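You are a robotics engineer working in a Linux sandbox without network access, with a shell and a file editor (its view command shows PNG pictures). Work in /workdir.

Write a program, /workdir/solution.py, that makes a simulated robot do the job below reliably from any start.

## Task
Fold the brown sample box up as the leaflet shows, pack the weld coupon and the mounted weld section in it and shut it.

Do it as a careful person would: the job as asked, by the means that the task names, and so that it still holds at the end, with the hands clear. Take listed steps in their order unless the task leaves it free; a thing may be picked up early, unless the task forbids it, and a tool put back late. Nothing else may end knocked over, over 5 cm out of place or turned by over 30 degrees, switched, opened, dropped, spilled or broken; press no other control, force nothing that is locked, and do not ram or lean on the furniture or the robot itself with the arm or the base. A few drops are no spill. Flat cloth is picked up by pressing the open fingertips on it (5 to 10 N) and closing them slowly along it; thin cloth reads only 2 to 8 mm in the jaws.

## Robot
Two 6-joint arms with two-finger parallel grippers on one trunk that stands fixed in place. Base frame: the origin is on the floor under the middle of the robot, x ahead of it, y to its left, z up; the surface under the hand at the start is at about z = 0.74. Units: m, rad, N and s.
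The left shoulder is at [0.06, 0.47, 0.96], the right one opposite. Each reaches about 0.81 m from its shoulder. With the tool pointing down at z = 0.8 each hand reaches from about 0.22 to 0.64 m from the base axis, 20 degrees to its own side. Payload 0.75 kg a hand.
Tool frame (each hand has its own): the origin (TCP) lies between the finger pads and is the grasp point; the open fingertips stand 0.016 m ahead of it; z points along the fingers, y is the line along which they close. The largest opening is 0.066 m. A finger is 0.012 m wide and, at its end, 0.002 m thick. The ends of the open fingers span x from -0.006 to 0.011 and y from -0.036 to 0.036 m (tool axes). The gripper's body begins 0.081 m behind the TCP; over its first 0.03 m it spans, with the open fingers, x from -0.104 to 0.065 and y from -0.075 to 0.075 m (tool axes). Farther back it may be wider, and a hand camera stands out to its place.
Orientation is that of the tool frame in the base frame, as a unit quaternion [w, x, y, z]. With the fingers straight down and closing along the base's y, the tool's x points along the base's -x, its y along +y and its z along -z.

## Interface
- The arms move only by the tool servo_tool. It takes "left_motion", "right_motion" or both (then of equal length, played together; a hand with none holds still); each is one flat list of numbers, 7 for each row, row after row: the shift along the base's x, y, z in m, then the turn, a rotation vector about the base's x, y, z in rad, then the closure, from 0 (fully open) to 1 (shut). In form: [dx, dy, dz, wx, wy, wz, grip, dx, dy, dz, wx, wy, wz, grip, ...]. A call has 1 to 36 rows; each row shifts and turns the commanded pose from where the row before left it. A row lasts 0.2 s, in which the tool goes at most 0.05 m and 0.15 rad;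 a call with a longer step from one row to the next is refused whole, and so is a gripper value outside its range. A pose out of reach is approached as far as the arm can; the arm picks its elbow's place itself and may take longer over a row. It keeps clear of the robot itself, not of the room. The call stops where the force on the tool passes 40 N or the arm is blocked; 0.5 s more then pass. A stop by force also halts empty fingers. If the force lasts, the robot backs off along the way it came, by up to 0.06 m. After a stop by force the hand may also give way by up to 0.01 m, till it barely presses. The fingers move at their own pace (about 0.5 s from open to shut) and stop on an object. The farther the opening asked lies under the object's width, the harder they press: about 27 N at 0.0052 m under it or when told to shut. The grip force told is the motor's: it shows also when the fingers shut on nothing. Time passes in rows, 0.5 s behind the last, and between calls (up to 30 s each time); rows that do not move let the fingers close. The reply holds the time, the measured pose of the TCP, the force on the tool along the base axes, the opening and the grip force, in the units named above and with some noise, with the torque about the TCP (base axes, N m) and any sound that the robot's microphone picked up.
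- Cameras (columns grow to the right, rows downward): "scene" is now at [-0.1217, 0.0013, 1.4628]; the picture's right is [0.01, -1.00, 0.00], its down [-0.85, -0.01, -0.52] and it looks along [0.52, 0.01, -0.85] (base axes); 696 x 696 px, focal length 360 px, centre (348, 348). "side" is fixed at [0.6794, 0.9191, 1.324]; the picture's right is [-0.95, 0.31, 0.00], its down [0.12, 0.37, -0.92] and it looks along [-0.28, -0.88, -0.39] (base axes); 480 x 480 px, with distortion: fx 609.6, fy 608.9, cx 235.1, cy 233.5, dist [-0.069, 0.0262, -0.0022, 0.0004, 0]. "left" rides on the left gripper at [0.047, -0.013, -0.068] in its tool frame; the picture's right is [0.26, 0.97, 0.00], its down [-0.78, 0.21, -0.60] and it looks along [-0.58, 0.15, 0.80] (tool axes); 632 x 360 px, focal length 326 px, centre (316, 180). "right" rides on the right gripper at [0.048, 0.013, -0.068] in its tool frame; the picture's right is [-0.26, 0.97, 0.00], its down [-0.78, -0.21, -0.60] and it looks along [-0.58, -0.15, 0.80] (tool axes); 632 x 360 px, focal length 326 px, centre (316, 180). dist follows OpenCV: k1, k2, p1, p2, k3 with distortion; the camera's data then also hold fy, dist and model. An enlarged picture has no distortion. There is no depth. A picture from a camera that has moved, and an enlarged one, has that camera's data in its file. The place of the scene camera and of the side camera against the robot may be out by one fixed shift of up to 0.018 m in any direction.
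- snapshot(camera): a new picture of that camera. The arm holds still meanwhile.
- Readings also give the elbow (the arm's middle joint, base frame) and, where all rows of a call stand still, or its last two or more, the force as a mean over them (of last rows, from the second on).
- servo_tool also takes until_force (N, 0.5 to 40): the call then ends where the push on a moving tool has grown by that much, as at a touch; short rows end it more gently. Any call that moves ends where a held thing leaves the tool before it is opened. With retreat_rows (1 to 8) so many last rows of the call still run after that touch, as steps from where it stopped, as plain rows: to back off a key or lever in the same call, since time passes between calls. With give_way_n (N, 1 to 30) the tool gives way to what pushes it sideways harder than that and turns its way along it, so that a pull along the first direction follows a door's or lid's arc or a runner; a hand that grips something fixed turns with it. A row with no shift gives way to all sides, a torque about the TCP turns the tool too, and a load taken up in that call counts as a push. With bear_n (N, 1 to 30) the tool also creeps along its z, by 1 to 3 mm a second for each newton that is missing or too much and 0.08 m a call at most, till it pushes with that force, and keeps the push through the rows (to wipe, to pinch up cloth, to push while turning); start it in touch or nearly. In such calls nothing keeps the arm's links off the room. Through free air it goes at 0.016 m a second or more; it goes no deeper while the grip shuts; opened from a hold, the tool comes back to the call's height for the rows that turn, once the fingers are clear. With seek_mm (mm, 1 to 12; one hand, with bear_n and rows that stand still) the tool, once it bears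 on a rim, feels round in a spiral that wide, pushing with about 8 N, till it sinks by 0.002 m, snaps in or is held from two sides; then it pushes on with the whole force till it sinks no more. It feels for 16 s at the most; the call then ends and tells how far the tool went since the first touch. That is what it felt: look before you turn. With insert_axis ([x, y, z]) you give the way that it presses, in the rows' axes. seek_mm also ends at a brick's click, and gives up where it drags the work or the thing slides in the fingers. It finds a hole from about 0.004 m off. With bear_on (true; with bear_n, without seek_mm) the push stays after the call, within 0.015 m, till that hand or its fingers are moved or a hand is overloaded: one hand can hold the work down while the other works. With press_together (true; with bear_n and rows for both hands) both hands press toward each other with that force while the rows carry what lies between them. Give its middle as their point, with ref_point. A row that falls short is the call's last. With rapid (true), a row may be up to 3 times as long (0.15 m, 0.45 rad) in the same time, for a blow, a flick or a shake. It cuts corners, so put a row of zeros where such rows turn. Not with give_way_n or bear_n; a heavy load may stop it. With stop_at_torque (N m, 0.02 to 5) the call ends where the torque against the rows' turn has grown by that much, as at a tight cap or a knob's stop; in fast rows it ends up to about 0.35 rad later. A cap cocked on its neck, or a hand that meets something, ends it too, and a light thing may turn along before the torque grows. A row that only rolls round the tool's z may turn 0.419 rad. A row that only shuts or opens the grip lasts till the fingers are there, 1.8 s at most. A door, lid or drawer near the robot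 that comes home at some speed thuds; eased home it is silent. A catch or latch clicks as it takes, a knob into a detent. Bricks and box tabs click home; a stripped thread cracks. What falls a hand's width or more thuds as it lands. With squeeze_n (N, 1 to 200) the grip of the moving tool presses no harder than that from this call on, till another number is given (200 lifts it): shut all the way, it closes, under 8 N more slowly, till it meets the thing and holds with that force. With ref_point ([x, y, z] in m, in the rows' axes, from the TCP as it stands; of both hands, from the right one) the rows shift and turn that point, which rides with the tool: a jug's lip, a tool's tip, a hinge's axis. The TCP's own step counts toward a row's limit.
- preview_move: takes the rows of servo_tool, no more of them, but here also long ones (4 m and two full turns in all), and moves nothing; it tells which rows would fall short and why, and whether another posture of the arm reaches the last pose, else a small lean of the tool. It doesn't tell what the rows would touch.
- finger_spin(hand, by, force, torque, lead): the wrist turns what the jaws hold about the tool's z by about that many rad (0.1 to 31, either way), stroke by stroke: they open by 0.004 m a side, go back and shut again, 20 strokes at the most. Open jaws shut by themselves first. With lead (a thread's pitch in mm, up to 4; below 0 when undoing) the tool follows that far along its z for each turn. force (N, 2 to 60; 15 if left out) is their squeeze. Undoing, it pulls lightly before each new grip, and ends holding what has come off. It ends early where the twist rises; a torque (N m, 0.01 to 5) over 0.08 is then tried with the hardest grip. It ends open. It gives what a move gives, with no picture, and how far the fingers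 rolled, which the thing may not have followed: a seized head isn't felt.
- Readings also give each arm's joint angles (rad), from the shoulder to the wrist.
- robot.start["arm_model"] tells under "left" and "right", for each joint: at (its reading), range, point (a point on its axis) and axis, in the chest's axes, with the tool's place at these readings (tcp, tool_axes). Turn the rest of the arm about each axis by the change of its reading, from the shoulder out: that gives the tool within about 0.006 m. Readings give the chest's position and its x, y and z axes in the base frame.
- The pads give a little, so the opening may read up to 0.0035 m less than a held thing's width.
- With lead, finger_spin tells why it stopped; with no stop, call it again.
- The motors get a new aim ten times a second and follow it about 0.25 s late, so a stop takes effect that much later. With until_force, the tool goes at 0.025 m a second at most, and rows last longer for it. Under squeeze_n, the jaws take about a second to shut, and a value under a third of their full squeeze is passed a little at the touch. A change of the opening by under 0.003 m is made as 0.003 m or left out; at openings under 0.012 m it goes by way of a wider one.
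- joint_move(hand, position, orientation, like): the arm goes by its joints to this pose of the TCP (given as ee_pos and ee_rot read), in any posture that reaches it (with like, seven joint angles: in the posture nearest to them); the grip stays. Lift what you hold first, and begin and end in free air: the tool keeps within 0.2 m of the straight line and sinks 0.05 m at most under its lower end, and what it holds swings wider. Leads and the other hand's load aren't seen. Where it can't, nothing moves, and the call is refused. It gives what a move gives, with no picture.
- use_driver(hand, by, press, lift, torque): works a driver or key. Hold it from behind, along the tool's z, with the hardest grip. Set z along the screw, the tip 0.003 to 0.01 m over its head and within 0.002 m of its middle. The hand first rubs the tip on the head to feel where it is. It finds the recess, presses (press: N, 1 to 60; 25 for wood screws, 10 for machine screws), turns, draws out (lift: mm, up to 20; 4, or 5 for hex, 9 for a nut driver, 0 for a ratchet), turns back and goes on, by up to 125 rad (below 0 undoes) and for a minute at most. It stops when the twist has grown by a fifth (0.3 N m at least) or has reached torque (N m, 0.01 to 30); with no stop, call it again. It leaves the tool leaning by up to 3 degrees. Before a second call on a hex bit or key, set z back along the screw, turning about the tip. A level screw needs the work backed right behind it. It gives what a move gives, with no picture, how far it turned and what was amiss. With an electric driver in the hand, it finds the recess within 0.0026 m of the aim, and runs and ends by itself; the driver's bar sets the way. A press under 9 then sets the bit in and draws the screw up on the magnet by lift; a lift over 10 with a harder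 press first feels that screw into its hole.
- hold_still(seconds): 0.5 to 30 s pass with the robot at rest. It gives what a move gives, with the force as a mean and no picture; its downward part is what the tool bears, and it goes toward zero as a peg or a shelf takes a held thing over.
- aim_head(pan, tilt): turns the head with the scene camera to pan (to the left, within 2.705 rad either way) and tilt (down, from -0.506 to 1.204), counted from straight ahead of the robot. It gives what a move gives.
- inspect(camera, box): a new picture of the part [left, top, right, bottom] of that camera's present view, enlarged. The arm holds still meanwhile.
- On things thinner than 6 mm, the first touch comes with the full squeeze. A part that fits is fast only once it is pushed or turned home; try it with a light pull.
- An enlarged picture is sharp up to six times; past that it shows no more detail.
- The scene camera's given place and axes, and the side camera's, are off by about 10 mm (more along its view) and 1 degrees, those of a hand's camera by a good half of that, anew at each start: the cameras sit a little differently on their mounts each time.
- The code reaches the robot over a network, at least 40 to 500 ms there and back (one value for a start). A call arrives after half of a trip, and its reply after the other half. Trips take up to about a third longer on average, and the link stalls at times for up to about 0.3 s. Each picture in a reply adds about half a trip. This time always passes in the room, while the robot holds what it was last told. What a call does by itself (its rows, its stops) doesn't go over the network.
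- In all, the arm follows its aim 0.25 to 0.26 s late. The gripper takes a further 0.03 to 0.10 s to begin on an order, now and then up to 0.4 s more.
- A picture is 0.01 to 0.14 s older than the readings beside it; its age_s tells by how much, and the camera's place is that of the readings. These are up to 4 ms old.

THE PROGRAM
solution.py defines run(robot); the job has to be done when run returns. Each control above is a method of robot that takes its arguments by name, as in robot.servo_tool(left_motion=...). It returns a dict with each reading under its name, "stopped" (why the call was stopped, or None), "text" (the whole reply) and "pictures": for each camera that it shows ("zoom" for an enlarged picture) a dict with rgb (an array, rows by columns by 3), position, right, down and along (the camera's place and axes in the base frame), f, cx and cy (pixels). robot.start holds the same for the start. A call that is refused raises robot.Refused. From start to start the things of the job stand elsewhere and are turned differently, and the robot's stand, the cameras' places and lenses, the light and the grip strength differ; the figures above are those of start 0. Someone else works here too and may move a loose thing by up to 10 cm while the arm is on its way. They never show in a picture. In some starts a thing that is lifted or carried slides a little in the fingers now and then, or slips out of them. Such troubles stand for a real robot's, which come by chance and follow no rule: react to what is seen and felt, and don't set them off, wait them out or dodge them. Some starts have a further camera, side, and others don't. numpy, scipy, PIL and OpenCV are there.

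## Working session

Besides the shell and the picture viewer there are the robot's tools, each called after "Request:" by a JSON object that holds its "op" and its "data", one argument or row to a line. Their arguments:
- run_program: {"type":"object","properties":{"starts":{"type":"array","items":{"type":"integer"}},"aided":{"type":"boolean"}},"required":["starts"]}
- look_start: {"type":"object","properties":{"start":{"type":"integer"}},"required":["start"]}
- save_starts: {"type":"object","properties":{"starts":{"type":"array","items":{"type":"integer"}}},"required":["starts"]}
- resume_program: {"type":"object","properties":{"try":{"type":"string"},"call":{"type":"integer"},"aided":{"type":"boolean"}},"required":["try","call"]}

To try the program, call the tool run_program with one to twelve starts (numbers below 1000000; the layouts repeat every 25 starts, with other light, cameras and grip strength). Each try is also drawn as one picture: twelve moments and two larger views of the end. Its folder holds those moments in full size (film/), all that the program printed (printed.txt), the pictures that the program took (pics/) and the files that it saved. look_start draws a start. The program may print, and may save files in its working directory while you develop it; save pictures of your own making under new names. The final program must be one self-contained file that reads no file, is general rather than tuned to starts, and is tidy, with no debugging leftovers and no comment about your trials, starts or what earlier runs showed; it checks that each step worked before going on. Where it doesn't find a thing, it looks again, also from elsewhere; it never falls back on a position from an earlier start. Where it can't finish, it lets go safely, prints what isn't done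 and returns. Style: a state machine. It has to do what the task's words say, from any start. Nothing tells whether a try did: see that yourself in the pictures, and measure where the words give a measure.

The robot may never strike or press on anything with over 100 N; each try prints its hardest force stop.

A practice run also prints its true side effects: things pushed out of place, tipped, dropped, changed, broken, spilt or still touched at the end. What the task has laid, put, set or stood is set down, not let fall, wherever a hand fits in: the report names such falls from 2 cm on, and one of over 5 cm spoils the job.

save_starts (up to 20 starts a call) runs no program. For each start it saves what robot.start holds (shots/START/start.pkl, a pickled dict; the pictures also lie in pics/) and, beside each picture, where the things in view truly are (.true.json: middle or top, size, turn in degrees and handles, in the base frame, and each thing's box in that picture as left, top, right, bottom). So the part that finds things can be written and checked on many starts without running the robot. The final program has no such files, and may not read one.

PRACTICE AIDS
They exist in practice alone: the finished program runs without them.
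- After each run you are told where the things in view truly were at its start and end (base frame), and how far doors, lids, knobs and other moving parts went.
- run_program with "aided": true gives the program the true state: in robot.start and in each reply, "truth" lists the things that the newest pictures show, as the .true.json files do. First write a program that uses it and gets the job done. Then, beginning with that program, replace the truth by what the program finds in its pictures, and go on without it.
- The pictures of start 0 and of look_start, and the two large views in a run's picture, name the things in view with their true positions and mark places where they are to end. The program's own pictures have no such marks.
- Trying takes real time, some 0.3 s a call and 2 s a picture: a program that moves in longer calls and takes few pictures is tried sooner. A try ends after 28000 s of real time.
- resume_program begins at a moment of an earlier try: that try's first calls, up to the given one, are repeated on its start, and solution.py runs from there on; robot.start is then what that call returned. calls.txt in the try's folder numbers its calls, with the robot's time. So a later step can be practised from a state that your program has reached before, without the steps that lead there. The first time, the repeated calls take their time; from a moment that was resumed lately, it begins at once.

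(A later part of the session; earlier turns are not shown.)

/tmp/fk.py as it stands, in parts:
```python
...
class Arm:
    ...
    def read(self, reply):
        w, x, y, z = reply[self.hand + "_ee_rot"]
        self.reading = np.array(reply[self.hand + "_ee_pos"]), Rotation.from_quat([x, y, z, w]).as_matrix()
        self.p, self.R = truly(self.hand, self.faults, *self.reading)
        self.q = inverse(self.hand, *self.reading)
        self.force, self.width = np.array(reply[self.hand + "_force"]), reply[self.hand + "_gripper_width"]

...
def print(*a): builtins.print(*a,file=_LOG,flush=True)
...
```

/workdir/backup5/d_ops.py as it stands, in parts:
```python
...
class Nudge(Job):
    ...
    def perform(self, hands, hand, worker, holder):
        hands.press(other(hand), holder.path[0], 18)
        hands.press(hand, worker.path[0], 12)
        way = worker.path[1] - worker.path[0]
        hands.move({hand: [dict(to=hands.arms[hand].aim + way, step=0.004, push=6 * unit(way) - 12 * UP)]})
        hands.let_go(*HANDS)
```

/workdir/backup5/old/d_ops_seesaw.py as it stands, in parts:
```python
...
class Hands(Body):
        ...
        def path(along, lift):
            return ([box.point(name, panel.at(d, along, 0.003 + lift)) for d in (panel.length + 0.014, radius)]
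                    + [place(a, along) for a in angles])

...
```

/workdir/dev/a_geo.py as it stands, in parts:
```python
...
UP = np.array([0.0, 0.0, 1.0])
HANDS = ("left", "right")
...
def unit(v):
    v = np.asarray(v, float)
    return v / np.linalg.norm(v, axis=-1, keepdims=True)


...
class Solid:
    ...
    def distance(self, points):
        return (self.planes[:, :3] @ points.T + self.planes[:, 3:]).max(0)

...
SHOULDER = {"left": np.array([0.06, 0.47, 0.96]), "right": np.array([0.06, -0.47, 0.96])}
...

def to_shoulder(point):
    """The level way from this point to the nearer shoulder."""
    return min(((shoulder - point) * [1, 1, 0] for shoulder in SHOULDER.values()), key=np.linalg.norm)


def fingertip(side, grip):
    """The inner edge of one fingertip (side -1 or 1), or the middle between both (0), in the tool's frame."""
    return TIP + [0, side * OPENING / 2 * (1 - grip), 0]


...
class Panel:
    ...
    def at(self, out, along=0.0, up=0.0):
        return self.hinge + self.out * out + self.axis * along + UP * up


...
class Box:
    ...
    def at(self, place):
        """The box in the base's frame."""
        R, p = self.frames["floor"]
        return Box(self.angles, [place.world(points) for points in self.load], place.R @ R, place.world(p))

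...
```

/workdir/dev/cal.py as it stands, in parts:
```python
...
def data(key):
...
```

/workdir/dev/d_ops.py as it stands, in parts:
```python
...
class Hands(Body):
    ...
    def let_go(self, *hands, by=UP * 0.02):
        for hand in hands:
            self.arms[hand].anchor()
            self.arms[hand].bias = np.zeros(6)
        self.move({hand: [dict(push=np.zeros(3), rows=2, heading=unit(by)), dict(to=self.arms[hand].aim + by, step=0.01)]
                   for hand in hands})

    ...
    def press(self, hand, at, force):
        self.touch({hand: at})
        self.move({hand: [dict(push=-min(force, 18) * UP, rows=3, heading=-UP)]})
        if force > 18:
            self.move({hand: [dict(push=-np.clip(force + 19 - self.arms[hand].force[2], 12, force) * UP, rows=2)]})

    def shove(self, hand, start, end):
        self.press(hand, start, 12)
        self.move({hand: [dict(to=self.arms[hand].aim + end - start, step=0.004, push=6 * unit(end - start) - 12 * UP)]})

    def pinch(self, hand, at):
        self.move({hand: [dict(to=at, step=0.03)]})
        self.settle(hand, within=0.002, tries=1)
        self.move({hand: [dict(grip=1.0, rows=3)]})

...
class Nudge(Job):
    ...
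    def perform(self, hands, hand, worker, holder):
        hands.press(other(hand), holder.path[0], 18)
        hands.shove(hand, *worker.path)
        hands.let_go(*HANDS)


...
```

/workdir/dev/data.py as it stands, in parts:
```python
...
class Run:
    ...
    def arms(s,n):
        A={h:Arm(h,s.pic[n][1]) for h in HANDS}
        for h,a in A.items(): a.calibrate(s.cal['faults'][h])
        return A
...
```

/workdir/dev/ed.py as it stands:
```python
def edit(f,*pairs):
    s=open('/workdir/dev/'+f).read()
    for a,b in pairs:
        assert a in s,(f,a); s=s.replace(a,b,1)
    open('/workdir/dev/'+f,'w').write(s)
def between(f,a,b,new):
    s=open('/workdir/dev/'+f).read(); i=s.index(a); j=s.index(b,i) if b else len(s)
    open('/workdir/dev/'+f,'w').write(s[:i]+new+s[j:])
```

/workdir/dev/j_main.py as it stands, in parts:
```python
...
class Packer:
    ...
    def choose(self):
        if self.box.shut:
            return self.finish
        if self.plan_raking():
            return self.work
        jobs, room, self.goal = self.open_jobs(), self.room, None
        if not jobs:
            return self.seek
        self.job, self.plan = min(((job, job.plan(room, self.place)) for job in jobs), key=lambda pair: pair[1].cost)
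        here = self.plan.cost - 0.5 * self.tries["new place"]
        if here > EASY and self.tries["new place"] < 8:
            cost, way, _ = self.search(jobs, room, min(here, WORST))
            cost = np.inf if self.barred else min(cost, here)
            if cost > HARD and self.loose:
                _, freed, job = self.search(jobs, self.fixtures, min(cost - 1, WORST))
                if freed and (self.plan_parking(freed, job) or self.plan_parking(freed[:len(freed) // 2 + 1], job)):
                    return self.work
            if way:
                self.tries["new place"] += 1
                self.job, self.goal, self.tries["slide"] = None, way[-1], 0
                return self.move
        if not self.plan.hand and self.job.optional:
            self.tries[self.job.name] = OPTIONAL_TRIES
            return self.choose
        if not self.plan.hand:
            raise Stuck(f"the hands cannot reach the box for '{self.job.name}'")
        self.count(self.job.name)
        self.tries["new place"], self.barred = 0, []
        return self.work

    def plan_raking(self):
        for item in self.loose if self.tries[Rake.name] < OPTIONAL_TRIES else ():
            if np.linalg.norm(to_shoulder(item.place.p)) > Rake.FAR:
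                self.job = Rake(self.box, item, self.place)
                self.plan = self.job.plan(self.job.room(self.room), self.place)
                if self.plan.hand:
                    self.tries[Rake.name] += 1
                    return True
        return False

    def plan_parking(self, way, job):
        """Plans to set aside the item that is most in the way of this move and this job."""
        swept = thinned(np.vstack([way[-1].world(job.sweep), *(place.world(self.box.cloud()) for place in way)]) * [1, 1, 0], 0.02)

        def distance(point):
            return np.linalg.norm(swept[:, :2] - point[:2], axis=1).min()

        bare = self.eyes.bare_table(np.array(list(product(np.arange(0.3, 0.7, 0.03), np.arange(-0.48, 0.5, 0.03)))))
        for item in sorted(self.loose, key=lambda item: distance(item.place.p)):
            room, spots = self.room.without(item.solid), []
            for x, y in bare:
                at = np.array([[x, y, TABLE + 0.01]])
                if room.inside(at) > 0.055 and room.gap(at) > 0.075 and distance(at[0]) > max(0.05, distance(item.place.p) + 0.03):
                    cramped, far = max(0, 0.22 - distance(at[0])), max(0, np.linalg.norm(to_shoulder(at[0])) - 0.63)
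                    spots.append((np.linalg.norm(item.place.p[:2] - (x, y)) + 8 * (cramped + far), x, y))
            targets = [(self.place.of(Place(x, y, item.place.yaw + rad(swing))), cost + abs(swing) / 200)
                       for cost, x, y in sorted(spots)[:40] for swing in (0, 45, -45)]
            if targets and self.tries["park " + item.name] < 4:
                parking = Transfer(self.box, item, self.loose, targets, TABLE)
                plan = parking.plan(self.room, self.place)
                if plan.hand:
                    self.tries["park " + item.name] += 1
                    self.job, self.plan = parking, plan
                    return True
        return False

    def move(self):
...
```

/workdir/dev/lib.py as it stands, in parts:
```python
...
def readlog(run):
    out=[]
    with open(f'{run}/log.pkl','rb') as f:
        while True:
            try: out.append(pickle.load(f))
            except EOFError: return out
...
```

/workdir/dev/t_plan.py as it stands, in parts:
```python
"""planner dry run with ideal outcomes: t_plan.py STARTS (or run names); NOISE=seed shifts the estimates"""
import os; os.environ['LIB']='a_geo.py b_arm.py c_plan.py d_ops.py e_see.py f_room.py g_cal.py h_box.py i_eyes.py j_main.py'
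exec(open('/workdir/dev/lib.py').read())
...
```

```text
truly, at the end (base frame, m): brown sample box middle [0.436, 0.027, 0.741], turned 13.0 degrees; weld coupon middle [0.458, 0.071, 0.752], turned 12.0 degrees; brown sample box inside top [0.435, 0.029, 0.743], turned 13.0 degrees; mounted weld section middle [0.386, 0.046, 0.752], turned -112.0 degrees; brown sample box left back ear middle [0.355, 0.089, 0.766], turned to 89.4 degrees (shut 90.0, open 0.0); brown sample box back wall middle [0.417, 0.107, 0.766], turned to 87.4 degrees (shut 90.0, open 0.0)
truly, parts that move: brown sample box back wall turns from 90 (shut) to 0 (open) degrees: -0 at the start, -2.5 to 90.5 on the way, 87.4 at the end; brown sample box right back ear turns from 90 (shut) to 0 (open) degrees: 0 at the start, -58 to 143.9 on the way, 89.4 at the end; brown sample box right side turns from 90 (shut) to 0 (open) degrees: 0 at the start, 0 to 154.3 on the way, 89.6 at the end; brown sample box lid turns from 90 (shut) to 0 (open) degrees: -0 at the start, -0 to 93.6 on the way, 93.6 at the end; brown sample box right lid wing turns from 90 (shut) to 0 (open) degrees: 0 at the start, 0 to 161.5 on the way, 93.2 at the end; brown sample box left back ear turns from 90 (shut) to 0 (open) degrees: 0 at the start, -68.6 to 148.4 on the way, 89.4 at the end; brown sample box left side turns from 90 (shut) to 0 (open) degrees: 0 at the start, 0 to 157.9 on the way, 89.5 at the end; brown sample box front wall turns from 90 (shut) to 0 (open) degrees: -0 at the start, -0 to 90.6 on the way, 89.4 at the end

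start 109: the program ran to its end; ended at 1491 s after 719 calls; force stops 0; side effects: none; picture: runs/061_start109/film.png
truly, at the start (base frame, m): brown sample box middle [0.362, -0.177, 0.741], turned 164.0 degrees; weld coupon middle [0.517, 0.048, 0.749], turned 12.0 degrees; brown sample box inside top [0.361, -0.179, 0.743], turned 164.0 degrees; mounted weld section middle [0.67, 0.137, 0.749], turned 95.0 degrees; brown sample box back wall middle [0.333, -0.279, 0.741], turned to -0.0 degrees (shut 90.0, open 0.0); brown sample box left side middle [0.473, -0.209, 0.741], turned to 0.0 degrees (shut 90.0, open 0.0); brown sample box left back ear middle [0.444, -0.31, 0.741], turned to 0.0 degrees (shut 90.0, open 0.0); brown sample box right side middle [0.25, -0.146, 0.741], turned to 0.0 degrees (shut 90.0, open 0.0); brown sample box right back ear middle [0.222, -0.247, 0.741], turned to 0.0 degrees (shut 90.0, open 0.0); brown sample box front wall middle [0.39, -0.075, 0.741], turned to -0.0 degrees (shut 90.0, open 0.0); brown sample box lid middle [0.306, -0.376, 0.741], turned to 0.0 degrees (shut 90.0, open 0.0); brown sample box wall top middle [0.398, -0.049, 0.741], turned to -0.0 degrees (shut 90.0, open 0.0); brown sample box left front ear middle [0.502, -0.105, 0.741], turned to -0.0 degrees (shut 90.0, open 0.0); brown sample box left lid wing middle [0.406, -0.407, 0.741], turned to 0.0 degrees (shut 90.0, open 0.0); brown sample box right front ear middle [0.28, -0.042, 0.741], turned to -0.0 degrees (shut 90.0, open 0.0); brown sample box inner wall middle [0.405, -0.023, 0.741], turned to 0.0 degrees (shut 90.0, open 0.0)
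truly, at the end (base frame, m): brown sample box middle [0.491, 0.01, 0.741], turned 88.0 degrees; weld coupon middle [0.456, -0.018, 0.752], turned -92.0 degrees; brown sample box inside top [0.489, 0.01, 0.743], turned 88.0 degrees; mounted weld section middle [0.713, 0.139, 0.749], turned -141.0 degrees; brown sample box right lid wing middle [0.324, 0.101, 0.829], turned to 96.3 degrees (shut 90.0, open 0.0); brown sample box left lid wing middle [0.318, -0.07, 0.829], turned to 93.2 degrees (shut 90.0, open 0.0); sample box leaflet middle [0.636, -0.428, 0.873], turned -141.0 degrees; brown sample box lid flap middle [0.262, 0.019, 0.886], turned to 63.9 degrees (shut 90.0, open 0.0)
truly, parts that move: brown sample box back wall turns from 90 (shut) to 0 (open) degrees: -0 at the start, -2.6 to 53 on the way, 22.1 at the end; brown sample box left side turns from 90 (shut) to 0 (open) degrees: 0 at the start, 0 to 158.5 on the way, 89.9 at the end; brown sample box left back ear turns from 90 (shut) to 0 (open) degrees: 0 at the start, -71 to 149.6 on the way, 86.4 at the end; brown sample box right side turns from 90 (shut) to 0 (open) degrees: 0 at the start, 0 to 153.9 on the way, 89.2 at the end; brown sample box right back ear turns from 90 (shut) to 0 (open) degrees: 0 at the start, -56.3 to 143.5 on the way, 83.1 at the end; brown sample box front wall turns from 90 (shut) to 0 (open) degrees: -0 at the start, -0.1 to 90.6 on the way, 89.5 at the end; brown sample box lid turns from 90 (shut) to 0 (open) degrees: 0 at the start, 0 to 57.2 on the way, 22.5 at the end; brown sample box wall top turns from 90 (shut) to 0 (open) degrees: -0 at the start, -0.1 to 99 on the way, 80.4 at the end

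start 101: the program ran to its end; ended at 1754 s after 761 calls; force stops 0; side effects: none; picture: runs/061_start101/film.png
truly, at the start (base frame, m): brown sample box middle [0.417, -0.056, 0.741], turned -173.0 degrees; weld coupon middle [0.362, 0.224, 0.749], turned 52.0 degrees; brown sample box inside top [0.417, -0.058, 0.743], turned -173.0 degrees; mounted weld section middle [0.574, 0.281, 0.749], turned 3.0 degrees; brown sample box right side middle [0.302, -0.071, 0.741], turned to 0.0 degrees (shut 90.0, open 0.0); brown sample box right back ear middle [0.316, -0.176, 0.741], turned to 0.0 degrees (shut 90.0, open 0.0); brown sample box right front ear middle [0.288, 0.035, 0.741], turned to -0.0 degrees (shut 90.0, open 0.0); brown sample box front wall middle [0.403, 0.048, 0.741], turned to -0.0 degrees (shut 90.0, open 0.0); brown sample box back wall middle [0.43, -0.161, 0.741], turned to -0.0 degrees (shut 90.0, open 0.0); brown sample box wall top middle [0.399, 0.076, 0.741], turned to -0.0 degrees (shut 90.0, open 0.0); brown sample box inner wall middle [0.396, 0.102, 0.741], turned to 0.0 degrees (shut 90.0, open 0.0); brown sample box left side middle [0.531, -0.041, 0.741], turned to 0.0 degrees (shut 90.0, open 0.0); brown sample box right lid wing middle [0.339, -0.278, 0.741], turned to 0.0 degrees (shut 90.0, open 0.0); brown sample box left back ear middle [0.545, -0.146, 0.741], turned to 0.0 degrees (shut 90.0, open 0.0); brown sample box left front ear middle [0.517, 0.065, 0.741], turned to -0.0 degrees (shut 90.0, open 0.0); brown sample box lid middle [0.443, -0.261, 0.741], turned to 0.0 degrees (shut 90.0, open 0.0)
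truly, at the end (base frame, m): brown sample box middle [0.433, -0.025, 0.741], turned 25.0 degrees; weld coupon middle [0.443, 0.017, 0.752], turned 25.0 degrees; brown sample box inside top [0.432, -0.024, 0.743], turned 25.0 degrees; mounted weld section middle [0.382, -0.018, 0.752], turned -151.0 degrees; brown sample box left front ear middle [0.41, -0.123, 0.766], turned to 89.6 degrees (shut 90.0, open 0.0); brown sample box wall top middle [0.466, -0.096, 0.789], turned to 93.6 degrees (shut 90.0, open 0.0); brown sample box left side middle [0.35, -0.065, 0.766], turned to 89.6 degrees (shut 90.0, open 0.0); brown sample box left lid wing middle [0.352, -0.059, 0.768], turned to 90.7 degrees (shut 90.0, open 0.0)
truly, parts that move: brown sample box right side turns from 90 (shut) to 0 (open) degrees: 0 at the start, 0 to 146.8 on the way, 89.6 at the end; brown sample box right back ear turns from 90 (shut) to 0 (open) degrees: 0 at the start, -28.2 to 142.5 on the way, 89.4 at the end; brown sample box right front ear turns from 90 (shut) to 0 (open) degrees: -0 at the start, -28.2 to 155.7 on the way, 89.6 at the end; brown sample box front wall turns from 90 (shut) to 0 (open) degrees: -0 at the start, -0 to 90.7 on the way, 89.4 at the end; brown sample box back wall turns from 90 (shut) to 0 (open) degrees: -0 at the start, -2.5 to 90.5 on the way, 87.5 at the end; brown sample box wall top turns from 90 (shut) to 0 (open) degrees: -0 at the start, -0.1 to 98.6 on the way, 93.6 at the end; brown sample box inner wall turns from 90 (shut) to 0 (open) degrees: 0 at the start, 0 to 109.8 on the way, 85.5 at the end; brown sample box left side turns from 90 (shut) to 0 (open) degrees: 0 at the start, 0 to 158.5 on the way, 89.6 at the end

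start 103: the program ran to its end; ended at 1656 s after 729 calls; force stops 0; side effects: none; picture: runs/061_start103/film.png
truly, at the start (base frame, m): brown sample box middle [0.443, -0.052, 0.741], turned 155.0 degrees; weld coupon middle [0.413, 0.255, 0.749], turned -85.0 degrees; brown sample box inside top [0.442, -0.054, 0.743], turned 155.0 degrees; mounted weld section middle [0.446, 0.36, 0.749], turned 32.0 degrees; brown sample box right back ear middle [0.294, -0.098, 0.741], turned to 0.0 degrees (shut 90.0, open 0.0); brown sample box back wall middle [0.398, -0.148, 0.741], turned to -0.0 degrees (shut 90.0, open 0.0); brown sample box right side middle [0.339, -0.003, 0.741], turned to 0.0 degrees (shut 90.0, open 0.0); brown sample box right lid wing middle [0.258, -0.196, 0.741], turned to 0.0 degrees (shut 90.0, open 0.0); brown sample box lid middle [0.354, -0.239, 0.741], turned to 0.0 degrees (shut 90.0, open 0.0); brown sample box right front ear middle [0.385, 0.094, 0.741], turned to -0.0 degrees (shut 90.0, open 0.0); brown sample box inner wall middle [0.512, 0.092, 0.741], turned to 0.0 degrees (shut 90.0, open 0.0); brown sample box left back ear middle [0.502, -0.197, 0.741], turned to 0.0 degrees (shut 90.0, open 0.0); brown sample box wall top middle [0.5, 0.068, 0.741], turned to -0.0 degrees (shut 90.0, open 0.0); brown sample box front wall middle [0.489, 0.043, 0.741], turned to -0.0 degrees (shut 90.0, open 0.0); brown sample box left side middle [0.548, -0.102, 0.741], turned to 0.0 degrees (shut 90.0, open 0.0); brown sample box left lid wing middle [0.448, -0.287, 0.741], turned to 0.0 degrees (shut 90.0, open 0.0)
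truly, at the end (base frame, m): brown sample box middle [0.465, 0.009, 0.741], turned 12.0 degrees; weld coupon middle [0.486, 0.049, 0.752], turned 12.0 degrees; brown sample box inside top [0.465, 0.011, 0.743], turned 12.0 degrees; mounted weld section middle [0.429, -0.024, 0.752], turned -164.0 degrees; brown sample box left back ear middle [0.385, 0.072, 0.766], turned to 89.4 degrees (shut 90.0, open 0.0)
truly, parts that move: brown sample box right back ear turns from 90 (shut) to 0 (open) degrees: 0 at the start, -62.7 to 147.1 on the way, 89.4 at the end; brown sample box back wall turns from 90 (shut) to 0 (open) degrees: -0 at the start, -2.5 to 90.5 on the way, 87.5 at the end; brown sample box right side turns from 90 (shut) to 0 (open) degrees: 0 at the start, 0 to 156 on the way, 89.8 at the end; brown sample box right lid wing turns from 90 (shut) to 0 (open) degrees: 0 at the start, 0 to 161.8 on the way, 92.1 at the end; brown sample box lid turns from 90 (shut) to 0 (open) degrees: 0 at the start, 0 to 95 on the way, 94.9 at the end; brown sample box right front ear turns from 90 (shut) to 0 (open) degrees: -0 at the start, -62.7 to 153.9 on the way, 89.6 at the end; brown sample box inner wall turns from 90 (shut) to 0 (open) degrees: 0 at the start, 0 to 109.8 on the way, 84.4 at the end; brown sample box left back ear turns from 90 (shut) to 0 (open) degrees: 0 at the start, -74.3 to 146.7 on the way, 89.4 at the end

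start 106: the program ran to its end; ended at 1446 s after 672 calls; force stops 0; side effects: none; picture: runs/061_start106/film.png
truly, at the start (base frame, m): brown sample box middle [0.427, -0.057, 0.741], turned -154.0 degrees; weld coupon middle [0.644, 0.204, 0.749], turned -98.0 degrees; brown sample box inside top [0.428, -0.059, 0.743], turned -154.0 degrees; mounted weld section middle [0.487, 0.238, 0.749], turned 114.0 degrees; brown sample box right side middle [0.323, -0.108, 0.741], turned to 0.0 degrees (shut 90.0, open 0.0); brown sample box right front ear middle [0.276, -0.011, 0.741], turned to -0.0 degrees (shut 90.0, open 0.0); brown sample box right back ear middle [0.369, -0.202, 0.741], turned to 0.0 degrees (shut 90.0, open 0.0); brown sample box front wall middle [0.381, 0.038, 0.741], turned to -0.0 degrees (shut 90.0, open 0.0); brown sample box back wall middle [0.473, -0.152, 0.741], turned to -0.0 degrees (shut 90.0, open 0.0); brown sample box wall top middle [0.369, 0.063, 0.741], turned to -0.0 degrees (shut 90.0, open 0.0); brown sample box inner wall middle [0.357, 0.087, 0.741], turned to 0.0 degrees (shut 90.0, open 0.0); brown sample box left side middle [0.531, -0.007, 0.741], turned to 0.0 degrees (shut 90.0, open 0.0); brown sample box right lid wing middle [0.423, -0.292, 0.741], turned to 0.0 degrees (shut 90.0, open 0.0); brown sample box left front ear middle [0.484, 0.09, 0.741], turned to -0.0 degrees (shut 90.0, open 0.0); brown sample box left back ear middle [0.577, -0.101, 0.741], turned to 0.0 degrees (shut 90.0, open 0.0); brown sample box lid middle [0.517, -0.243, 0.741], turned to 0.0 degrees (shut 90.0, open 0.0)
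truly, at the end (base frame, m): brown sample box middle [0.418, 0.021, 0.741], turned 16.0 degrees; weld coupon middle [0.434, 0.062, 0.752], turned 16.0 degrees; brown sample box inside top [0.418, 0.022, 0.743], turned 16.0 degrees; mounted weld section middle [0.369, 0.037, 0.752], turned 41.0 degrees; brown sample box back wall middle [0.395, 0.1, 0.766], turned to 87.5 degrees (shut 90.0, open 0.0); brown sample box left back ear middle [0.335, 0.078, 0.765], turned to 89.4 degrees (shut 90.0, open 0.0); brown sample box right back ear middle [0.459, 0.114, 0.766], turned to 89.4 degrees (shut 90.0, open 0.0)
truly, parts that move: brown sample box right side turns from 90 (shut) to 0 (open) degrees: 0 at the start, 0 to 154.8 on the way, 89.8 at the end; brown sample box right front ear turns from 90 (shut) to 0 (open) degrees: -0 at the start, -58.8 to 156.4 on the way, 89.6 at the end; brown sample box right back ear turns from 90 (shut) to 0 (open) degrees: 0 at the start, -58.8 to 146.7 on the way, 89.4 at the end; brown sample box front wall turns from 90 (shut) to 0 (open) degrees: -0 at the start, -0 to 90.7 on the way, 89.4 at the end; brown sample box back wall turns from 90 (shut) to 0 (open) degrees: -0 at the start, -2.5 to 90.5 on the way, 87.5 at the end; brown sample box wall top turns from 90 (shut) to 0 (open) degrees: -0 at the start, -0.1 to 97.7 on the way, 94.6 at the end; brown sample box inner wall turns from 90 (shut) to 0 (open) degrees: 0 at the start, 0 to 109.3 on the way, 84.5 at the end; brown sample box left side turns from 90 (shut) to 0 (open) degrees: 0 at the start, 0 to 152.1 on the way, 90 at the end

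start 111: the program ran to its end; ended at 1518 s after 743 calls; force stops 0; side effects: none; picture: runs/061_start111/film.png
truly, at the start (base frame, m): brown sample box middle [0.435, 0.037, 0.741], turned 165.0 degrees; weld coupon middle [0.573, 0.251, 0.749], turned -176.0 degrees; brown sample box inside top [0.434, 0.035, 0.743], turned 165.0 degrees; mounted weld section middle [0.345, 0.286, 0.749], turned -17.0 degrees; brown sample box right front ear middle [0.351, 0.17, 0.741], turned to -0.0 degrees (shut 90.0, open 0.0); brown sample box inner wall middle [0.476, 0.191, 0.741], turned to 0.0 degrees (shut 90.0, open 0.0); brown sample box wall top middle [0.469, 0.165, 0.741], turned to -0.0 degrees (shut 90.0, open 0.0); brown sample box front wall middle [0.462, 0.139, 0.741], turned to -0.0 degrees (shut 90.0, open 0.0); brown sample box right back ear middle [0.296, -0.035, 0.741], turned to 0.0 degrees (shut 90.0, open 0.0); brown sample box right side middle [0.323, 0.066, 0.741], turned to 0.0 degrees (shut 90.0, open 0.0); brown sample box right lid wing middle [0.279, -0.139, 0.741], turned to 0.0 degrees (shut 90.0, open 0.0); brown sample box back wall middle [0.408, -0.066, 0.741], turned to -0.0 degrees (shut 90.0, open 0.0); brown sample box lid middle [0.382, -0.163, 0.741], turned to 0.0 degrees (shut 90.0, open 0.0); brown sample box left front ear middle [0.574, 0.111, 0.741], turned to -0.0 degrees (shut 90.0, open 0.0); brown sample box lid flap middle [0.357, -0.255, 0.741], turned to 0.0 degrees (shut 90.0, open 0.0); brown sample box left back ear middle [0.519, -0.095, 0.741], turned to 0.0 degrees (shut 90.0, open 0.0)
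truly, at the end (base frame, m): brown sample box middle [0.424, 0.065, 0.741], turned 10.0 degrees; weld coupon middle [0.455, 0.083, 0.752], turned 130.0 degrees; brown sample box inside top [0.424, 0.067, 0.743], turned 10.0 degrees; mounted weld section middle [0.375, 0.091, 0.752], turned -96.0 degrees; brown sample box left back ear middle [0.347, 0.131, 0.766], turned to 89.4 degrees (shut 90.0, open 0.0); brown sample box back wall middle [0.41, 0.147, 0.766], turned to 87.5 degrees (shut 90.0, open 0.0); brown sample box right back ear middle [0.474, 0.154, 0.766], turned to 89.4 degrees (shut 90.0, open 0.0)
truly, parts that move: brown sample box right front ear turns from 90 (shut) to 0 (open) degrees: -0 at the start, -60 to 153.9 on the way, 89.6 at the end; brown sample box inner wall turns from 90 (shut) to 0 (open) degrees: 0 at the start, 0 to 109.6 on the way, 85.1 at the end; brown sample box wall top turns from 90 (shut) to 0 (open) degrees: -0 at the start, -0.1 to 98.8 on the way, 94 at the end; brown sample box front wall turns from 90 (shut) to 0 (open) degrees: -0 at the start, -0 to 90.6 on the way, 89.4 at the end; brown sample box right back ear turns from 90 (shut) to 0 (open) degrees: 0 at the start, -59.9 to 144.2 on the way, 89.4 at the end; brown sample box right side turns from 90 (shut) to 0 (open) degrees: 0 at the start, 0 to 155.1 on the way, 89.7 at the end; brown sample box right lid wing turns from 90 (shut) to 0 (open) degrees: 0 at the start, 0 to 161.1 on the way, 94.3 at the end; brown sample box back wall turns from 90 (shut) to 0 (open) degrees: -0 at the start, -2.5 to 90.5 on the way, 87.5 at the end

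start 145: the program ran to its end; ended at 1778 s after 829 calls; force stops 0; side effects: none; picture: runs/061_start145/film.png
truly, at the start (base frame, m): brown sample box middle [0.378, -0.14, 0.741], turned 128.0 degrees; weld coupon middle [0.557, 0.194, 0.749], turned 22.0 degrees; brown sample box inside top [0.377, -0.141, 0.743], turned 128.0 degrees; mounted weld section middle [0.592, 0.088, 0.749], turned 29.0 degrees; brown sample box back wall middle [0.294, -0.205, 0.741], turned to -0.0 degrees (shut 90.0, open 0.0); brown sample box right side middle [0.307, -0.049, 0.741], turned to 0.0 degrees (shut 90.0, open 0.0); brown sample box right front ear middle [0.391, 0.017, 0.741], turned to -0.0 degrees (shut 90.0, open 0.0); brown sample box right back ear middle [0.224, -0.113, 0.741], turned to 0.0 degrees (shut 90.0, open 0.0); brown sample box front wall middle [0.461, -0.075, 0.741], turned to -0.0 degrees (shut 90.0, open 0.0); brown sample box left side middle [0.449, -0.231, 0.741], turned to 0.0 degrees (shut 90.0, open 0.0); brown sample box left back ear middle [0.366, -0.295, 0.741], turned to 0.0 degrees (shut 90.0, open 0.0); brown sample box lid middle [0.215, -0.267, 0.741], turned to 0.0 degrees (shut 90.0, open 0.0); brown sample box right lid wing middle [0.148, -0.185, 0.741], turned to 0.0 degrees (shut 90.0, open 0.0); brown sample box wall top middle [0.483, -0.058, 0.741], turned to -0.0 degrees (shut 90.0, open 0.0); brown sample box inner wall middle [0.504, -0.041, 0.741], turned to 0.0 degrees (shut 90.0, open 0.0); brown sample box left front ear middle [0.534, -0.165, 0.741], turned to -0.0 degrees (shut 90.0, open 0.0)
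truly, at the end (base frame, m): brown sample box middle [0.368, -0.066, 0.741], turned 16.0 degrees; weld coupon middle [0.389, -0.039, 0.752], turned -15.0 degrees; brown sample box inside top [0.368, -0.064, 0.743], turned 16.0 degrees; mounted weld section middle [0.336, -0.103, 0.752], turned -45.0 degrees; brown sample box left front ear middle [0.33, -0.159, 0.766], turned to 89.6 degrees (shut 90.0, open 0.0); brown sample box wall top middle [0.39, -0.141, 0.789], turned to 93.9 degrees (shut 90.0, open 0.0); brown sample box front wall middle [0.391, -0.145, 0.766], turned to 89.4 degrees (shut 90.0, open 0.0); brown sample box inner wall middle [0.389, -0.138, 0.765], turned to 85.2 degrees (shut 90.0, open 0.0); brown sample box lid flap middle [0.388, -0.133, 0.764], turned to 84.9 degrees (shut 90.0, open 0.0); brown sample box left side middle [0.28, -0.092, 0.766], turned to 89.7 degrees (shut 90.0, open 0.0); brown sample box left lid wing middle [0.284, -0.086, 0.768], turned to 92.5 degrees (shut 90.0, open 0.0); brown sample box right front ear middle [0.45, -0.124, 0.766], turned to 89.6 degrees (shut 90.0, open 0.0); brown sample box lid middle [0.366, -0.059, 0.786], turned to 94.8 degrees (shut 90.0, open 0.0)
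truly, parts that move: brown sample box back wall turns from 90 (shut) to 0 (open) degrees: -0 at the start, -2.5 to 90.5 on the way, 87.5 at the end; brown sample box right side turns from 90 (shut) to 0 (open) degrees: 0 at the start, 0 to 150.6 on the way, 89.8 at the end; brown sample box right front ear turns from 90 (shut) to 0 (open) degrees: -0 at the start, -43.9 to 155.2 on the way, 89.6 at the end; brown sample box right back ear turns from 90 (shut) to 0 (open) degrees: 0 at the start, -43.8 to 149.8 on the way, 89.4 at the end; brown sample box front wall turns from 90 (shut) to 0 (open) degrees: -0 at the start, -0 to 90.7 on the way, 89.4 at the end; brown sample box left side turns from 90 (shut) to 0 (open) degrees: 0 at the start, 0 to 159.1 on the way, 89.7 at the end; brown sample box left back ear turns from 90 (shut) to 0 (open) degrees: 0 at the start, -72.9 to 144.4 on the way, 89.4 at the end; brown sample box lid turns from 90 (shut) to 0 (open) degrees: 0 at the start, -0.1 to 94.8 on the way, 94.8 at the end

start 142: the program ran to its end; ended at 1733 s after 779 calls; force stops 0; side effects: none; picture: runs/061_start142/film.png
truly, at the start (base frame, m): brown sample box middle [0.345, -0.15, 0.741], turned 157.0 degrees; weld coupon middle [0.627, 0.124, 0.749], turned 97.0 degrees; brown sample box inside top [0.345, -0.152, 0.743], turned 157.0 degrees; mounted weld section middle [0.623, -0.09, 0.749], turned -150.0 degrees; brown sample box back wall middle [0.305, -0.248, 0.741], turned to -0.0 degrees (shut 90.0, open 0.0); brown sample box left back ear middle [0.411, -0.292, 0.741], turned to 0.0 degrees (shut 90.0, open 0.0); brown sample box lid middle [0.266, -0.34, 0.741], turned to 0.0 degrees (shut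 90.0, open 0.0); brown sample box left lid wing middle [0.362, -0.384, 0.741], turned to 0.0 degrees (shut 90.0, open 0.0); brown sample box left side middle [0.452, -0.195, 0.741], turned to 0.0 degrees (shut 90.0, open 0.0); brown sample box right back ear middle [0.198, -0.203, 0.741], turned to 0.0 degrees (shut 90.0, open 0.0); brown sample box right lid wing middle [0.167, -0.303, 0.741], turned to 0.0 degrees (shut 90.0, open 0.0); brown sample box lid flap middle [0.229, -0.429, 0.741], turned to 0.0 degrees (shut 90.0, open 0.0); brown sample box right side middle [0.238, -0.106, 0.741], turned to 0.0 degrees (shut 90.0, open 0.0); brown sample box front wall middle [0.386, -0.052, 0.741], turned to -0.0 degrees (shut 90.0, open 0.0); brown sample box left front ear middle [0.493, -0.095, 0.741], turned to -0.0 degrees (shut 90.0, open 0.0); sample box leaflet middle [0.65, -0.361, 0.873], turned -114.0 degrees
truly, at the end (base frame, m): brown sample box middle [0.438, -0.057, 0.741], turned 13.0 degrees; weld coupon middle [0.466, -0.049, 0.752], turned 132.0 degrees; brown sample box inside top [0.438, -0.056, 0.743], turned 13.0 degrees; mounted weld section middle [0.39, -0.037, 0.752], turned 177.0 degrees; brown sample box left front ear middle [0.394, -0.148, 0.766], turned to 89.6 degrees (shut 90.0, open 0.0); brown sample box wall top middle [0.455, -0.134, 0.789], turned to 92.5 degrees (shut 90.0, open 0.0); brown sample box front wall middle [0.456, -0.137, 0.766], turned to 89.4 degrees (shut 90.0, open 0.0); sample box leaflet middle [0.65, -0.361, 0.873], turned -114.0 degrees; brown sample box inner wall middle [0.454, -0.13, 0.766], turned to 86.6 degrees (shut 90.0, open 0.0); brown sample box lid flap middle [0.453, -0.126, 0.766], turned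 to 85.7 degrees (shut 90.0, open 0.0); brown sample box left side middle [0.349, -0.077, 0.766], turned to 89.5 degrees (shut 90.0, open 0.0); brown sample box left lid wing middle [0.354, -0.072, 0.769], turned to 95.1 degrees (shut 90.0, open 0.0)
truly, parts that move: brown sample box back wall turns from 90 (shut) to 0 (open) degrees: -0 at the start, -2.8 to 90.5 on the way, 87.5 at the end; brown sample box left back ear turns from 90 (shut) to 0 (open) degrees: 0 at the start, -43.8 to 150.8 on the way, 89.4 at the end; brown sample box lid turns from 90 (shut) to 0 (open) degrees: 0 at the start, 0 to 94 on the way, 94 at the end; brown sample box left lid wing turns from 90 (shut) to 0 (open) degrees: 0 at the start, 0 to 162.7 on the way, 95.1 at the end; brown sample box left side turns from 90 (shut) to 0 (open) degrees: 0 at the start, 0 to 150.5 on the way, 89.5 at the end; brown sample box right back ear turns from 90 (shut) to 0 (open) degrees: 0 at the start, -67.6 to 147.5 on the way, 89.4 at the end; brown sample box right lid wing turns from 90 (shut) to 0 (open) degrees: 0 at the start, 0 to 172 on the way, 98.7 at the end; brown sample box lid flap turns from 90 (shut) to 0 (open) degrees: 0 at the start, 0 to 139.3 on the way, 85.7 at the end

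start 139: the program ran to its end; ended at 1647 s after 780 calls; force stops 0; side effects: none; picture: runs/061_start139/film.png
truly, at the start (base frame, m): brown sample box middle [0.369, -0.098, 0.741], turned 136.0 degrees; weld coupon middle [0.559, 0.104, 0.749], turned -24.0 degrees; brown sample box inside top [0.367, -0.099, 0.743], turned 136.0 degrees; mounted weld section middle [0.618, 0.178, 0.749], turned 107.0 degrees; brown sample box back wall middle [0.295, -0.174, 0.741], turned to -0.0 degrees (shut 90.0, open 0.0); brown sample box right back ear middle [0.212, -0.093, 0.741], turned to 0.0 degrees (shut 90.0, open 0.0); brown sample box left back ear middle [0.378, -0.254, 0.741], turned to 0.0 degrees (shut 90.0, open 0.0); brown sample box right side middle [0.286, -0.017, 0.741], turned to 0.0 degrees (shut 90.0, open 0.0); brown sample box left side middle [0.451, -0.179, 0.741], turned to 0.0 degrees (shut 90.0, open 0.0); brown sample box lid middle [0.225, -0.246, 0.741], turned to 0.0 degrees (shut 90.0, open 0.0); brown sample box front wall middle [0.442, -0.022, 0.741], turned to -0.0 degrees (shut 90.0, open 0.0); brown sample box right lid wing middle [0.147, -0.174, 0.741], turned to 0.0 degrees (shut 90.0, open 0.0); brown sample box left lid wing middle [0.298, -0.322, 0.741], turned to 0.0 degrees (shut 90.0, open 0.0); brown sample box wall top middle [0.461, -0.003, 0.741], turned to -0.0 degrees (shut 90.0, open 0.0); brown sample box right front ear middle [0.361, 0.059, 0.741], turned to -0.0 degrees (shut 90.0, open 0.0); brown sample box left front ear middle [0.526, -0.102, 0.741], turned to -0.0 degrees (shut 90.0, open 0.0)
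truly, at the end (base frame, m): brown sample box middle [0.486, 0.064, 0.741], turned 169.0 degrees; weld coupon middle [0.459, 0.05, 0.752], turned 19.0 degrees; brown sample box inside top [0.485, 0.062, 0.743], turned 169.0 degrees; mounted weld section middle [0.525, 0.023, 0.752], turned 157.0 degrees; brown sample box right front ear middle [0.439, 0.152, 0.766], turned to 89.6 degrees (shut 90.0, open 0.0); brown sample box wall top middle [0.5, 0.141, 0.789], turned to 94.7 degrees (shut 90.0, open 0.0); brown sample box front wall middle [0.501, 0.144, 0.766], turned to 89.4 degrees (shut 90.0, open 0.0); brown sample box right side middle [0.396, 0.081, 0.766], turned to 89.9 degrees (shut 90.0, open 0.0); brown sample box inner wall middle [0.5, 0.137, 0.765], turned to 84.4 degrees (shut 90.0, open 0.0)
truly, parts that move: brown sample box back wall turns from 90 (shut) to 0 (open) degrees: -0 at the start, -2.7 to 90.5 on the way, 87.6 at the end; brown sample box right back ear turns from 90 (shut) to 0 (open) degrees: 0 at the start, -70.5 to 147.9 on the way, 89.4 at the end; brown sample box left back ear turns from 90 (shut) to 0 (open) degrees: 0 at the start, -72 to 148.2 on the way, 89.4 at the end; brown sample box right side turns from 90 (shut) to 0 (open) degrees: 0 at the start, 0 to 158.4 on the way, 89.9 at the end; brown sample box left side turns from 90 (shut) to 0 (open) degrees: 0 at the start, 0 to 159 on the way, 89.8 at the end; brown sample box lid turns from 90 (shut) to 0 (open) degrees: 0 at the start, 0 to 94.9 on the way, 94.9 at the end; brown sample box front wall turns from 90 (shut) to 0 (open) degrees: -0 at the start, -0 to 90.8 on the way, 89.4 at the end; brown sample box right lid wing turns from 90 (shut) to 0 (open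) degrees: 0 at the start, 0 to 164 on the way, 95.1 at the end
```

```bash
cd /workdir/runs; for r in 061_*; do echo "== $r"; grep -n "^[a-zA-Z]\|NEAR\|MOVED\|AGAIN\|MISSING\|Rake\|Nudge\|SeatTabs\|seek" $r/out.txt | cut -c1-150; done; grep -h "  wrist" 061_*/out.txt | awk '{print $(NF-4),$(NF-3),$(NF-2),$NF}' | tr '\n' ';'; echo; grep -n "  item\|  wrist\|Transfer" 061_start109/out.txt | cut -c1-150
```

```text
== 061_start100
690:weld coupon: stopped in row 6 (left hand): the held thing left the tool; the commanded pose is now the measured one
771:done: the box is folded, packed and shut
== 061_start101
571:back wall: stopped in row 7 (right hand): the held thing left the tool; the commanded pose is now the measured one
707:done: the box is folded, packed and shut
== 061_start102
671:done: the box is folded, packed and shut
== 061_start103
674:done: the box is folded, packed and shut
== 061_start106
620:done: the box is folded, packed and shut
== 061_start109
44:  do 68 t=125 cpu=21 Rake rake 0.6 (362,-185,163)  l dir150 tilt42 q[-25 61 54 -31 29 21] |
59:  do 84 t=165 cpu=25 Rake rake 0.8 (362,-185,163)  l dir150 tilt42 q[-24 62 52 -32 29 -128] |
72:  do 98 t=195 cpu=30 Rake rake 1.2 (362,-185,163)  l dir160 tilt42 q[-26 64 48 -15 27 -129] |
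661:cannot go on: the hands cannot reach the box for 'mounted weld section'
665:not done: pack the mounted weld section, shut the box
== 061_start111
580:  wrist 631 weld coupon MOVED err 89
686:done: the box is folded, packed and shut
== 061_start117
108:mounted weld section: stopped in row 6 (right hand): the held thing left the tool; the commanded pose is now the measured one
254:mounted weld section: stopped in row 7 (right hand): the held thing left the tool; the commanded pose is now the measured one
829:done: the box is folded, packed and shut
== 061_start118
722:done: the box is folded, packed and shut
== 061_start139
721:done: the box is folded, packed and shut
== 061_start142
722:done: the box is folded, packed and shut
== 061_start145
436:  do 479 t=1038 cpu=132 SeatTabs tabs 0.0 (346,-90,347)  r dir90 tilt56 q[32 28 135 124 45 -104] |
769:done: the box is folded, packed and shut
[0 0 0] 2;[0 3 0] 2;[2 3 0] 1;[1 3 0] 2;[-2 1 0] 5;[-1 -1 0] 4;[-1 0 0] 3;[0 1 0] 2;[-1 0 0] 1;[0 0 0] 2;[1 0 0] 2;[0 -1 0] 2;[1 0 0] 2;[1 2 0] 2;[1 3 0] 1;[0 -1 0] 2;[-1 -1 0] 2;[1 -1 0] 3;[1 -1 0] 3;[1 1 0] 0;[3 1 0] 1;weld coupon MOVED 89;[3 1 0] 0;[15 11 0] 1;[0 0 0] 1;[0 0 0] 1;[5 3 0] 2;[0 0 0] 1;[-1 0 0] 1;[0 -2 0] 1;[0 3 0] 2;[1 0 0] 2;[0 2 0] 3;[3 4 0] 1;[0 3 0] 3;[4 5 0] 2;[1 1 0] 2;[0 1 0] 1;[0 0 0] 2;[0 0 0] 1;[1 0 0] 3;[2 2 0] 1;[5 5 0] 1;[1 1 0] 2;
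42:  item 68 mounted weld section (677,122,0)  err 2mm 0d tilt 0
43:  item 68 weld coupon (520,36,10)  err 2mm -1d tilt 0
58:  item 84 mounted weld section (686,125,0)  err 2mm 0d tilt 0
71:  item 98 mounted weld section (700,120,0)  err 2mm 0d tilt 0
85:  item 113 mounted weld section (720,124,0)  err 2mm -0d tilt 0
86:  do 113 t=225 cpu=36 Transfer weld coupon 3.2 (362,-185,163)  l dir-153 tilt30 q[-52 63 49 32 58 103] |
90:  wrist 118 weld coupon [1 -1 0] err 3
106:  item 135 weld coupon (692,271,10)  err 2mm -0d tilt 0
640:  do 694 t=1433 cpu=202 Transfer weld coupon 1.4 (495,-2,87)  l dir-77 tilt30 q[-23 61 52 23 43 133] |
644:  wrist 699 weld coupon [1 -1 0] err 3
660:  item 716 weld coupon (460,-29,88) in err 1mm 1d tilt 0
```

```bash
cd /workdir/runs; sed -n 44,85p 061_start109/out.txt | cut -c1-170; grep -n "  item\|  wrist\|Transfer" 061_start117/out.txt | cut -c1-150
```

```text
  do 68 t=125 cpu=21 Rake rake 0.6 (362,-185,163)  l dir150 tilt42 q[-25 61 54 -31 29 21] |
69 travel l[-200 -386 122] e[1 1 0] F[9 0 1]  
71 touch l[-201 -385 30] e[0 2 -1] F[8 -1 3]  
72 settle l[-204 -386 31] e[-3 1 1] F[-3 1 1]  
73 touch l[-203 -386 28] e[-2 1 3] F[3 -1 2]  
74 touch l[-203 -386 25] e[-2 1 3] F[2 0 1]  
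75 touch l[-203 -386 23] e[-2 1 5] F[3 -1 4]  
76 touch l[-204 -386 23] e[-3 1 7] F[8 0 7]  
77 press l[-204 -387 23] e[-3 1 0] F[-7 1 14]  
78 shove l[-141 -401 5] e[11 -2 -18] F[-10 1 2]  
79 let_go l[-142 -401 23] e[-1 0 -2] F[-6 1 -4]  
80 leave l[-142 -400 119] e[-1 0 -1] F[0 0 -4]  
81 travel l[265 -553 274] e[-1 0 0] F[-4 0 1]  
  look 83 (362,-185,163)   | err(0,-0,0.0) 
  item 84 mounted weld section (686,125,0)  err 2mm 0d tilt 0
  do 84 t=165 cpu=25 Rake rake 0.8 (362,-185,163)  l dir150 tilt42 q[-24 62 52 -32 29 -128] |
85 travel l[-209 -393 121] e[0 0 -1] F[6 -1 1]  
87 touch l[-209 -392 30] e[0 1 0] F[6 0 2]  
88 touch l[-209 -392 25] e[0 1 1] F[6 0 2]  
89 touch l[-210 -391 24] e[0 2 2] F[9 -1 3]  
90 touch l[-211 -391 23] e[-1 2 5] F[8 -1 5]  
91 press l[-210 -392 23] e[-1 1 0] F[4 0 16]  
92 shove l[-149 -404 5] e[11 0 -19] F[-10 1 2]  
93 let_go l[-149 -404 24] e[0 0 -1] F[-7 0 -4]  
94 leave l[-149 -402 118] e[0 1 -2] F[0 0 -3]  
95 travel l[267 -552 273] e[0 0 -1] F[-3 0 1]  
  look 97 (362,-185,163)   | err(0,-0,0.0) 
  item 98 mounted weld section (700,120,0)  err 2mm 0d tilt 0
  do 98 t=195 cpu=30 Rake rake 1.2 (362,-185,163)  l dir160 tilt42 q[-26 64 48 -15 27 -129] |
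99 travel l[-224 -388 122] e[0 4 0] F[10 -1 0]  
101 touch l[-223 -388 29] e[1 4 -1] F[9 -1 2]  
102 settle l[-224 -391 31] e[-1 1 0] F[9 -1 2]  
103 touch l[-224 -392 24] e[0 0 0] F[8 -1 3]  
104 touch l[-224 -393 23] e[0 -1 1] F[6 0 3]  
105 touch l[-225 -393 23] e[-2 -1 4] F[6 -2 4]  
106 press l[-225 -393 22] e[-1 -1 0] F[3 -1 16]  
107 shove l[-164 -407 4] e[11 -4 -19] F[-11 1 1]  
108 let_go l[-165 -407 24] e[0 0 0] F[-6 2 -4]  
109 leave l[-163 -406 120] e[1 0 0] F[0 0 -4]  
110 travel l[268 -552 274] e[1 0 0] F[-4 -1 2]  
  look 112 (362,-185,163)   | err(0,-0,0.0) 
  item 113 mounted weld section (720,124,0)  err 2mm -0d tilt 0
41:  item 67 mounted weld section (623,-93,0)  err 1mm -0d tilt 0
42:  item 67 weld coupon (629,121,96)  err 1mm -1d tilt 0
100:  do 127 t=286 cpu=43 Transfer mounted weld section 5.2 (437,-6,176)  r dir-146 tilt30 q[35 62 49 -4 39 7] |
103:  wrist 131 mounted weld section [0 0 0] err 1
114:  item 142 mounted weld section (588,-128,0)  err 1mm -0d tilt 0
115:  do 142 t=333 cpu=56 Transfer weld coupon 4.2 (437,-6,176)  l dir115 tilt40 q[-23 62 54 -44 42 -106] |
118:  wrist 146 weld coupon [0 0 0] err 1
134:  item 163 weld coupon (663,271,142)  err 1mm 1d tilt 0
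247:  do 281 t=678 cpu=103 Transfer mounted weld section 2.2 (392,-22,308)  r dir82 tilt15 q[33 61 47 -1 57 4] |
250:  wrist 285 mounted weld section [5 3 0] err 2
260:  item 295 mounted weld section (540,-174,0)  err 1mm -0d tilt 0
261:  do 295 t=716 cpu=114 Transfer mounted weld section 1.3 (392,-22,308)  r dir0 tilt0 q[31 57 55 0 68 121] |
264:  wrist 299 mounted weld section [0 0 0] err 1
280:  item 316 mounted weld section (393,-479,0)  err 2mm -0d tilt 0
724:  do 780 t=1851 cpu=232 Transfer weld coupon 1.4 (532,67,143)  l dir179 tilt15 q[-17 64 41 -6 61 24] |
727:  wrist 784 weld coupon [-1 0 0] err 1
742:  item 800 weld coupon (506,64,172) in err 2mm -1d tilt 0
755:  item 814 weld coupon (433,-34,122) in err 1mm -1d tilt 0
756:  do 814 t=1928 cpu=239 Transfer mounted weld section 0.4 (452,-53,93)  r dir0 tilt0 q[-1 23 125 0 33 -91] |
759:  wrist 818 mounted weld section [0 -2 0] err 1
776:  item 837 weld coupon (433,-35,122) in err 2mm -1d tilt 0
777:  item 837 mounted weld section (477,-99,0) in err 1mm -0d tilt 0
788:  item 850 weld coupon (388,-64,12) in err 2mm 0d tilt 0
789:  item 850 mounted weld section (463,-45,0) in err 2mm -0d tilt 0
```

```bash
cd /workdir/dev; cat > /tmp/e.py <<'EOF'
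exec(open('/workdir/dev/ed.py').read())
between('a_geo.py',"def to_shoulder","def fingertip","")
between('d_ops.py',"        hands.shove(hand, *worker.path)\n        hands.let_go(*HANDS)",None,"""        hands.press(hand, worker.path[0], 12)
        way = worker.path[1] - worker.path[0]
        hands.move({hand: [dict(to=hands.arms[hand].aim + way, step=0.004, push=6 * unit(way) - 12 * UP)]})
        hands.let_go(*HANDS)
""")
between('d_ops.py',"    def shove(","    def pinch(","")
between('j_main.py',"    def plan_raking","    def plan_parking","")
edit('j_main.py',("""        if self.plan_raking():
            return self.work
""",""),("""                    cramped, far = max(0, 0.22 - distance(at[0])), max(0, np.linalg.norm(to_shoulder(at[0])) - 0.63)
""","""                    reach = min(np.linalg.norm(shoulder[:2] - (x, y)) for shoulder in SHOULDER.values())
                    cramped, far = max(0, 0.22 - distance(at[0])), max(0, reach - 0.63)
"""))
EOF
python3 /tmp/e.py
cat > /tmp/q.py <<'EOF'
exec(open('/workdir/dev/data.py').read())
for d in sorted(glob.glob('/workdir/runs/05[789]_*')+glob.glob('/workdir/runs/061_*')):
    L=readlog(d); last=None; lastn=0
    for n,x in enumerate(L):
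        for t in x.get('truth',[]):
            if t['name']=='sample box leaflet':
                c=np.array(t['centre'])
                if last is not None and np.linalg.norm(c-last)>0.0015: print(d[-12:],lastn,n,last,c)
                last,lastn=c,n
EOF
python3 /tmp/q.py; cd ../runs; grep -n "Nudge" -A22 058_start113/out.txt | grep "Nudge\|perform\|item" | cut -c1-150;  grep -h "Nudge" -A24 05[789]*/out.txt | grep "Nudge\|  item" | cut -c1-110
```

```text
059_start123 61 315 [ 0.717 -0.109  0.873] [ 0.719 -0.109  0.873]
061_start100 114 126 [ 0.556 -0.446  0.873] [ 0.56  -0.448  0.873]
650:  do 705 t=1452 cpu=237 Nudge mounted weld section 4.6 (434,92,189)  l dir90 tilt30 q[-30 43 84 -38 39 49] | r dir180 tilt15 q[61 60 51 -14 60 -12
665-721 perform l[-44 -22 24] e[5 -2 0] F[-8 1 10]  
671-  item 729 mounted weld section (472,120,0) in err 1mm 0d tilt 0
672-  item 729 weld coupon (409,76,130) in err 1mm 1d tilt 0
  do 642 t=1359 cpu=174 Nudge weld coupon 2.0 (423,81,38)  r dir0 tilt42 q[60 48 82 -54 18 70] | l dir180 tilt
  item 662 weld coupon (419,46,126) in err 2mm -1d tilt 0
  do 817 t=1711 cpu=235 Nudge weld coupon 4.7 (462,11,176)  l dir90 tilt30 q[-37 55 62 -33 51 -104] | r dir-90
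  item 841 mounted weld section (413,-22,0) in err 1mm 0d tilt 0
  item 841 weld coupon (490,29,88) in err 1mm 1d tilt 0
  do 671 t=1640 cpu=241 Nudge mounted weld section 3.9 (441,97,185)  l dir90 tilt30 q[-29 45 82 -38 42 -98] | 
  item 693 mounted weld section (484,118,0) in err 2mm 0d tilt 0
  item 693 weld coupon (409,76,64) in err 1mm -1d tilt 0
  do 705 t=1452 cpu=237 Nudge mounted weld section 4.6 (434,92,189)  l dir90 tilt30 q[-30 43 84 -38 39 49] | r
  item 729 mounted weld section (472,120,0) in err 1mm 0d tilt 0
  item 729 weld coupon (409,76,130) in err 1mm 1d tilt 0
  do 671 t=1440 cpu=260 Nudge mounted weld section 4.4 (434,70,135)  l dir120 tilt30 q[-35 61 49 -32 62 -63] |
  item 693 weld coupon (408,73,166) in err 1mm 1d tilt 0
  item 693 mounted weld section (483,55,0) in err 1mm 0d tilt 0
  do 849 t=1832 cpu=241 Nudge nudge the weld coupon 2.4 (460,24,123)  r dir-60 tilt30 q[43 53 64 17 35 122] | 
  item 874 mounted weld section (451,70,0) in err 2mm 0d tilt 0
  item 874 weld coupon (474,13,168) in err 2mm 0d tilt 0
```

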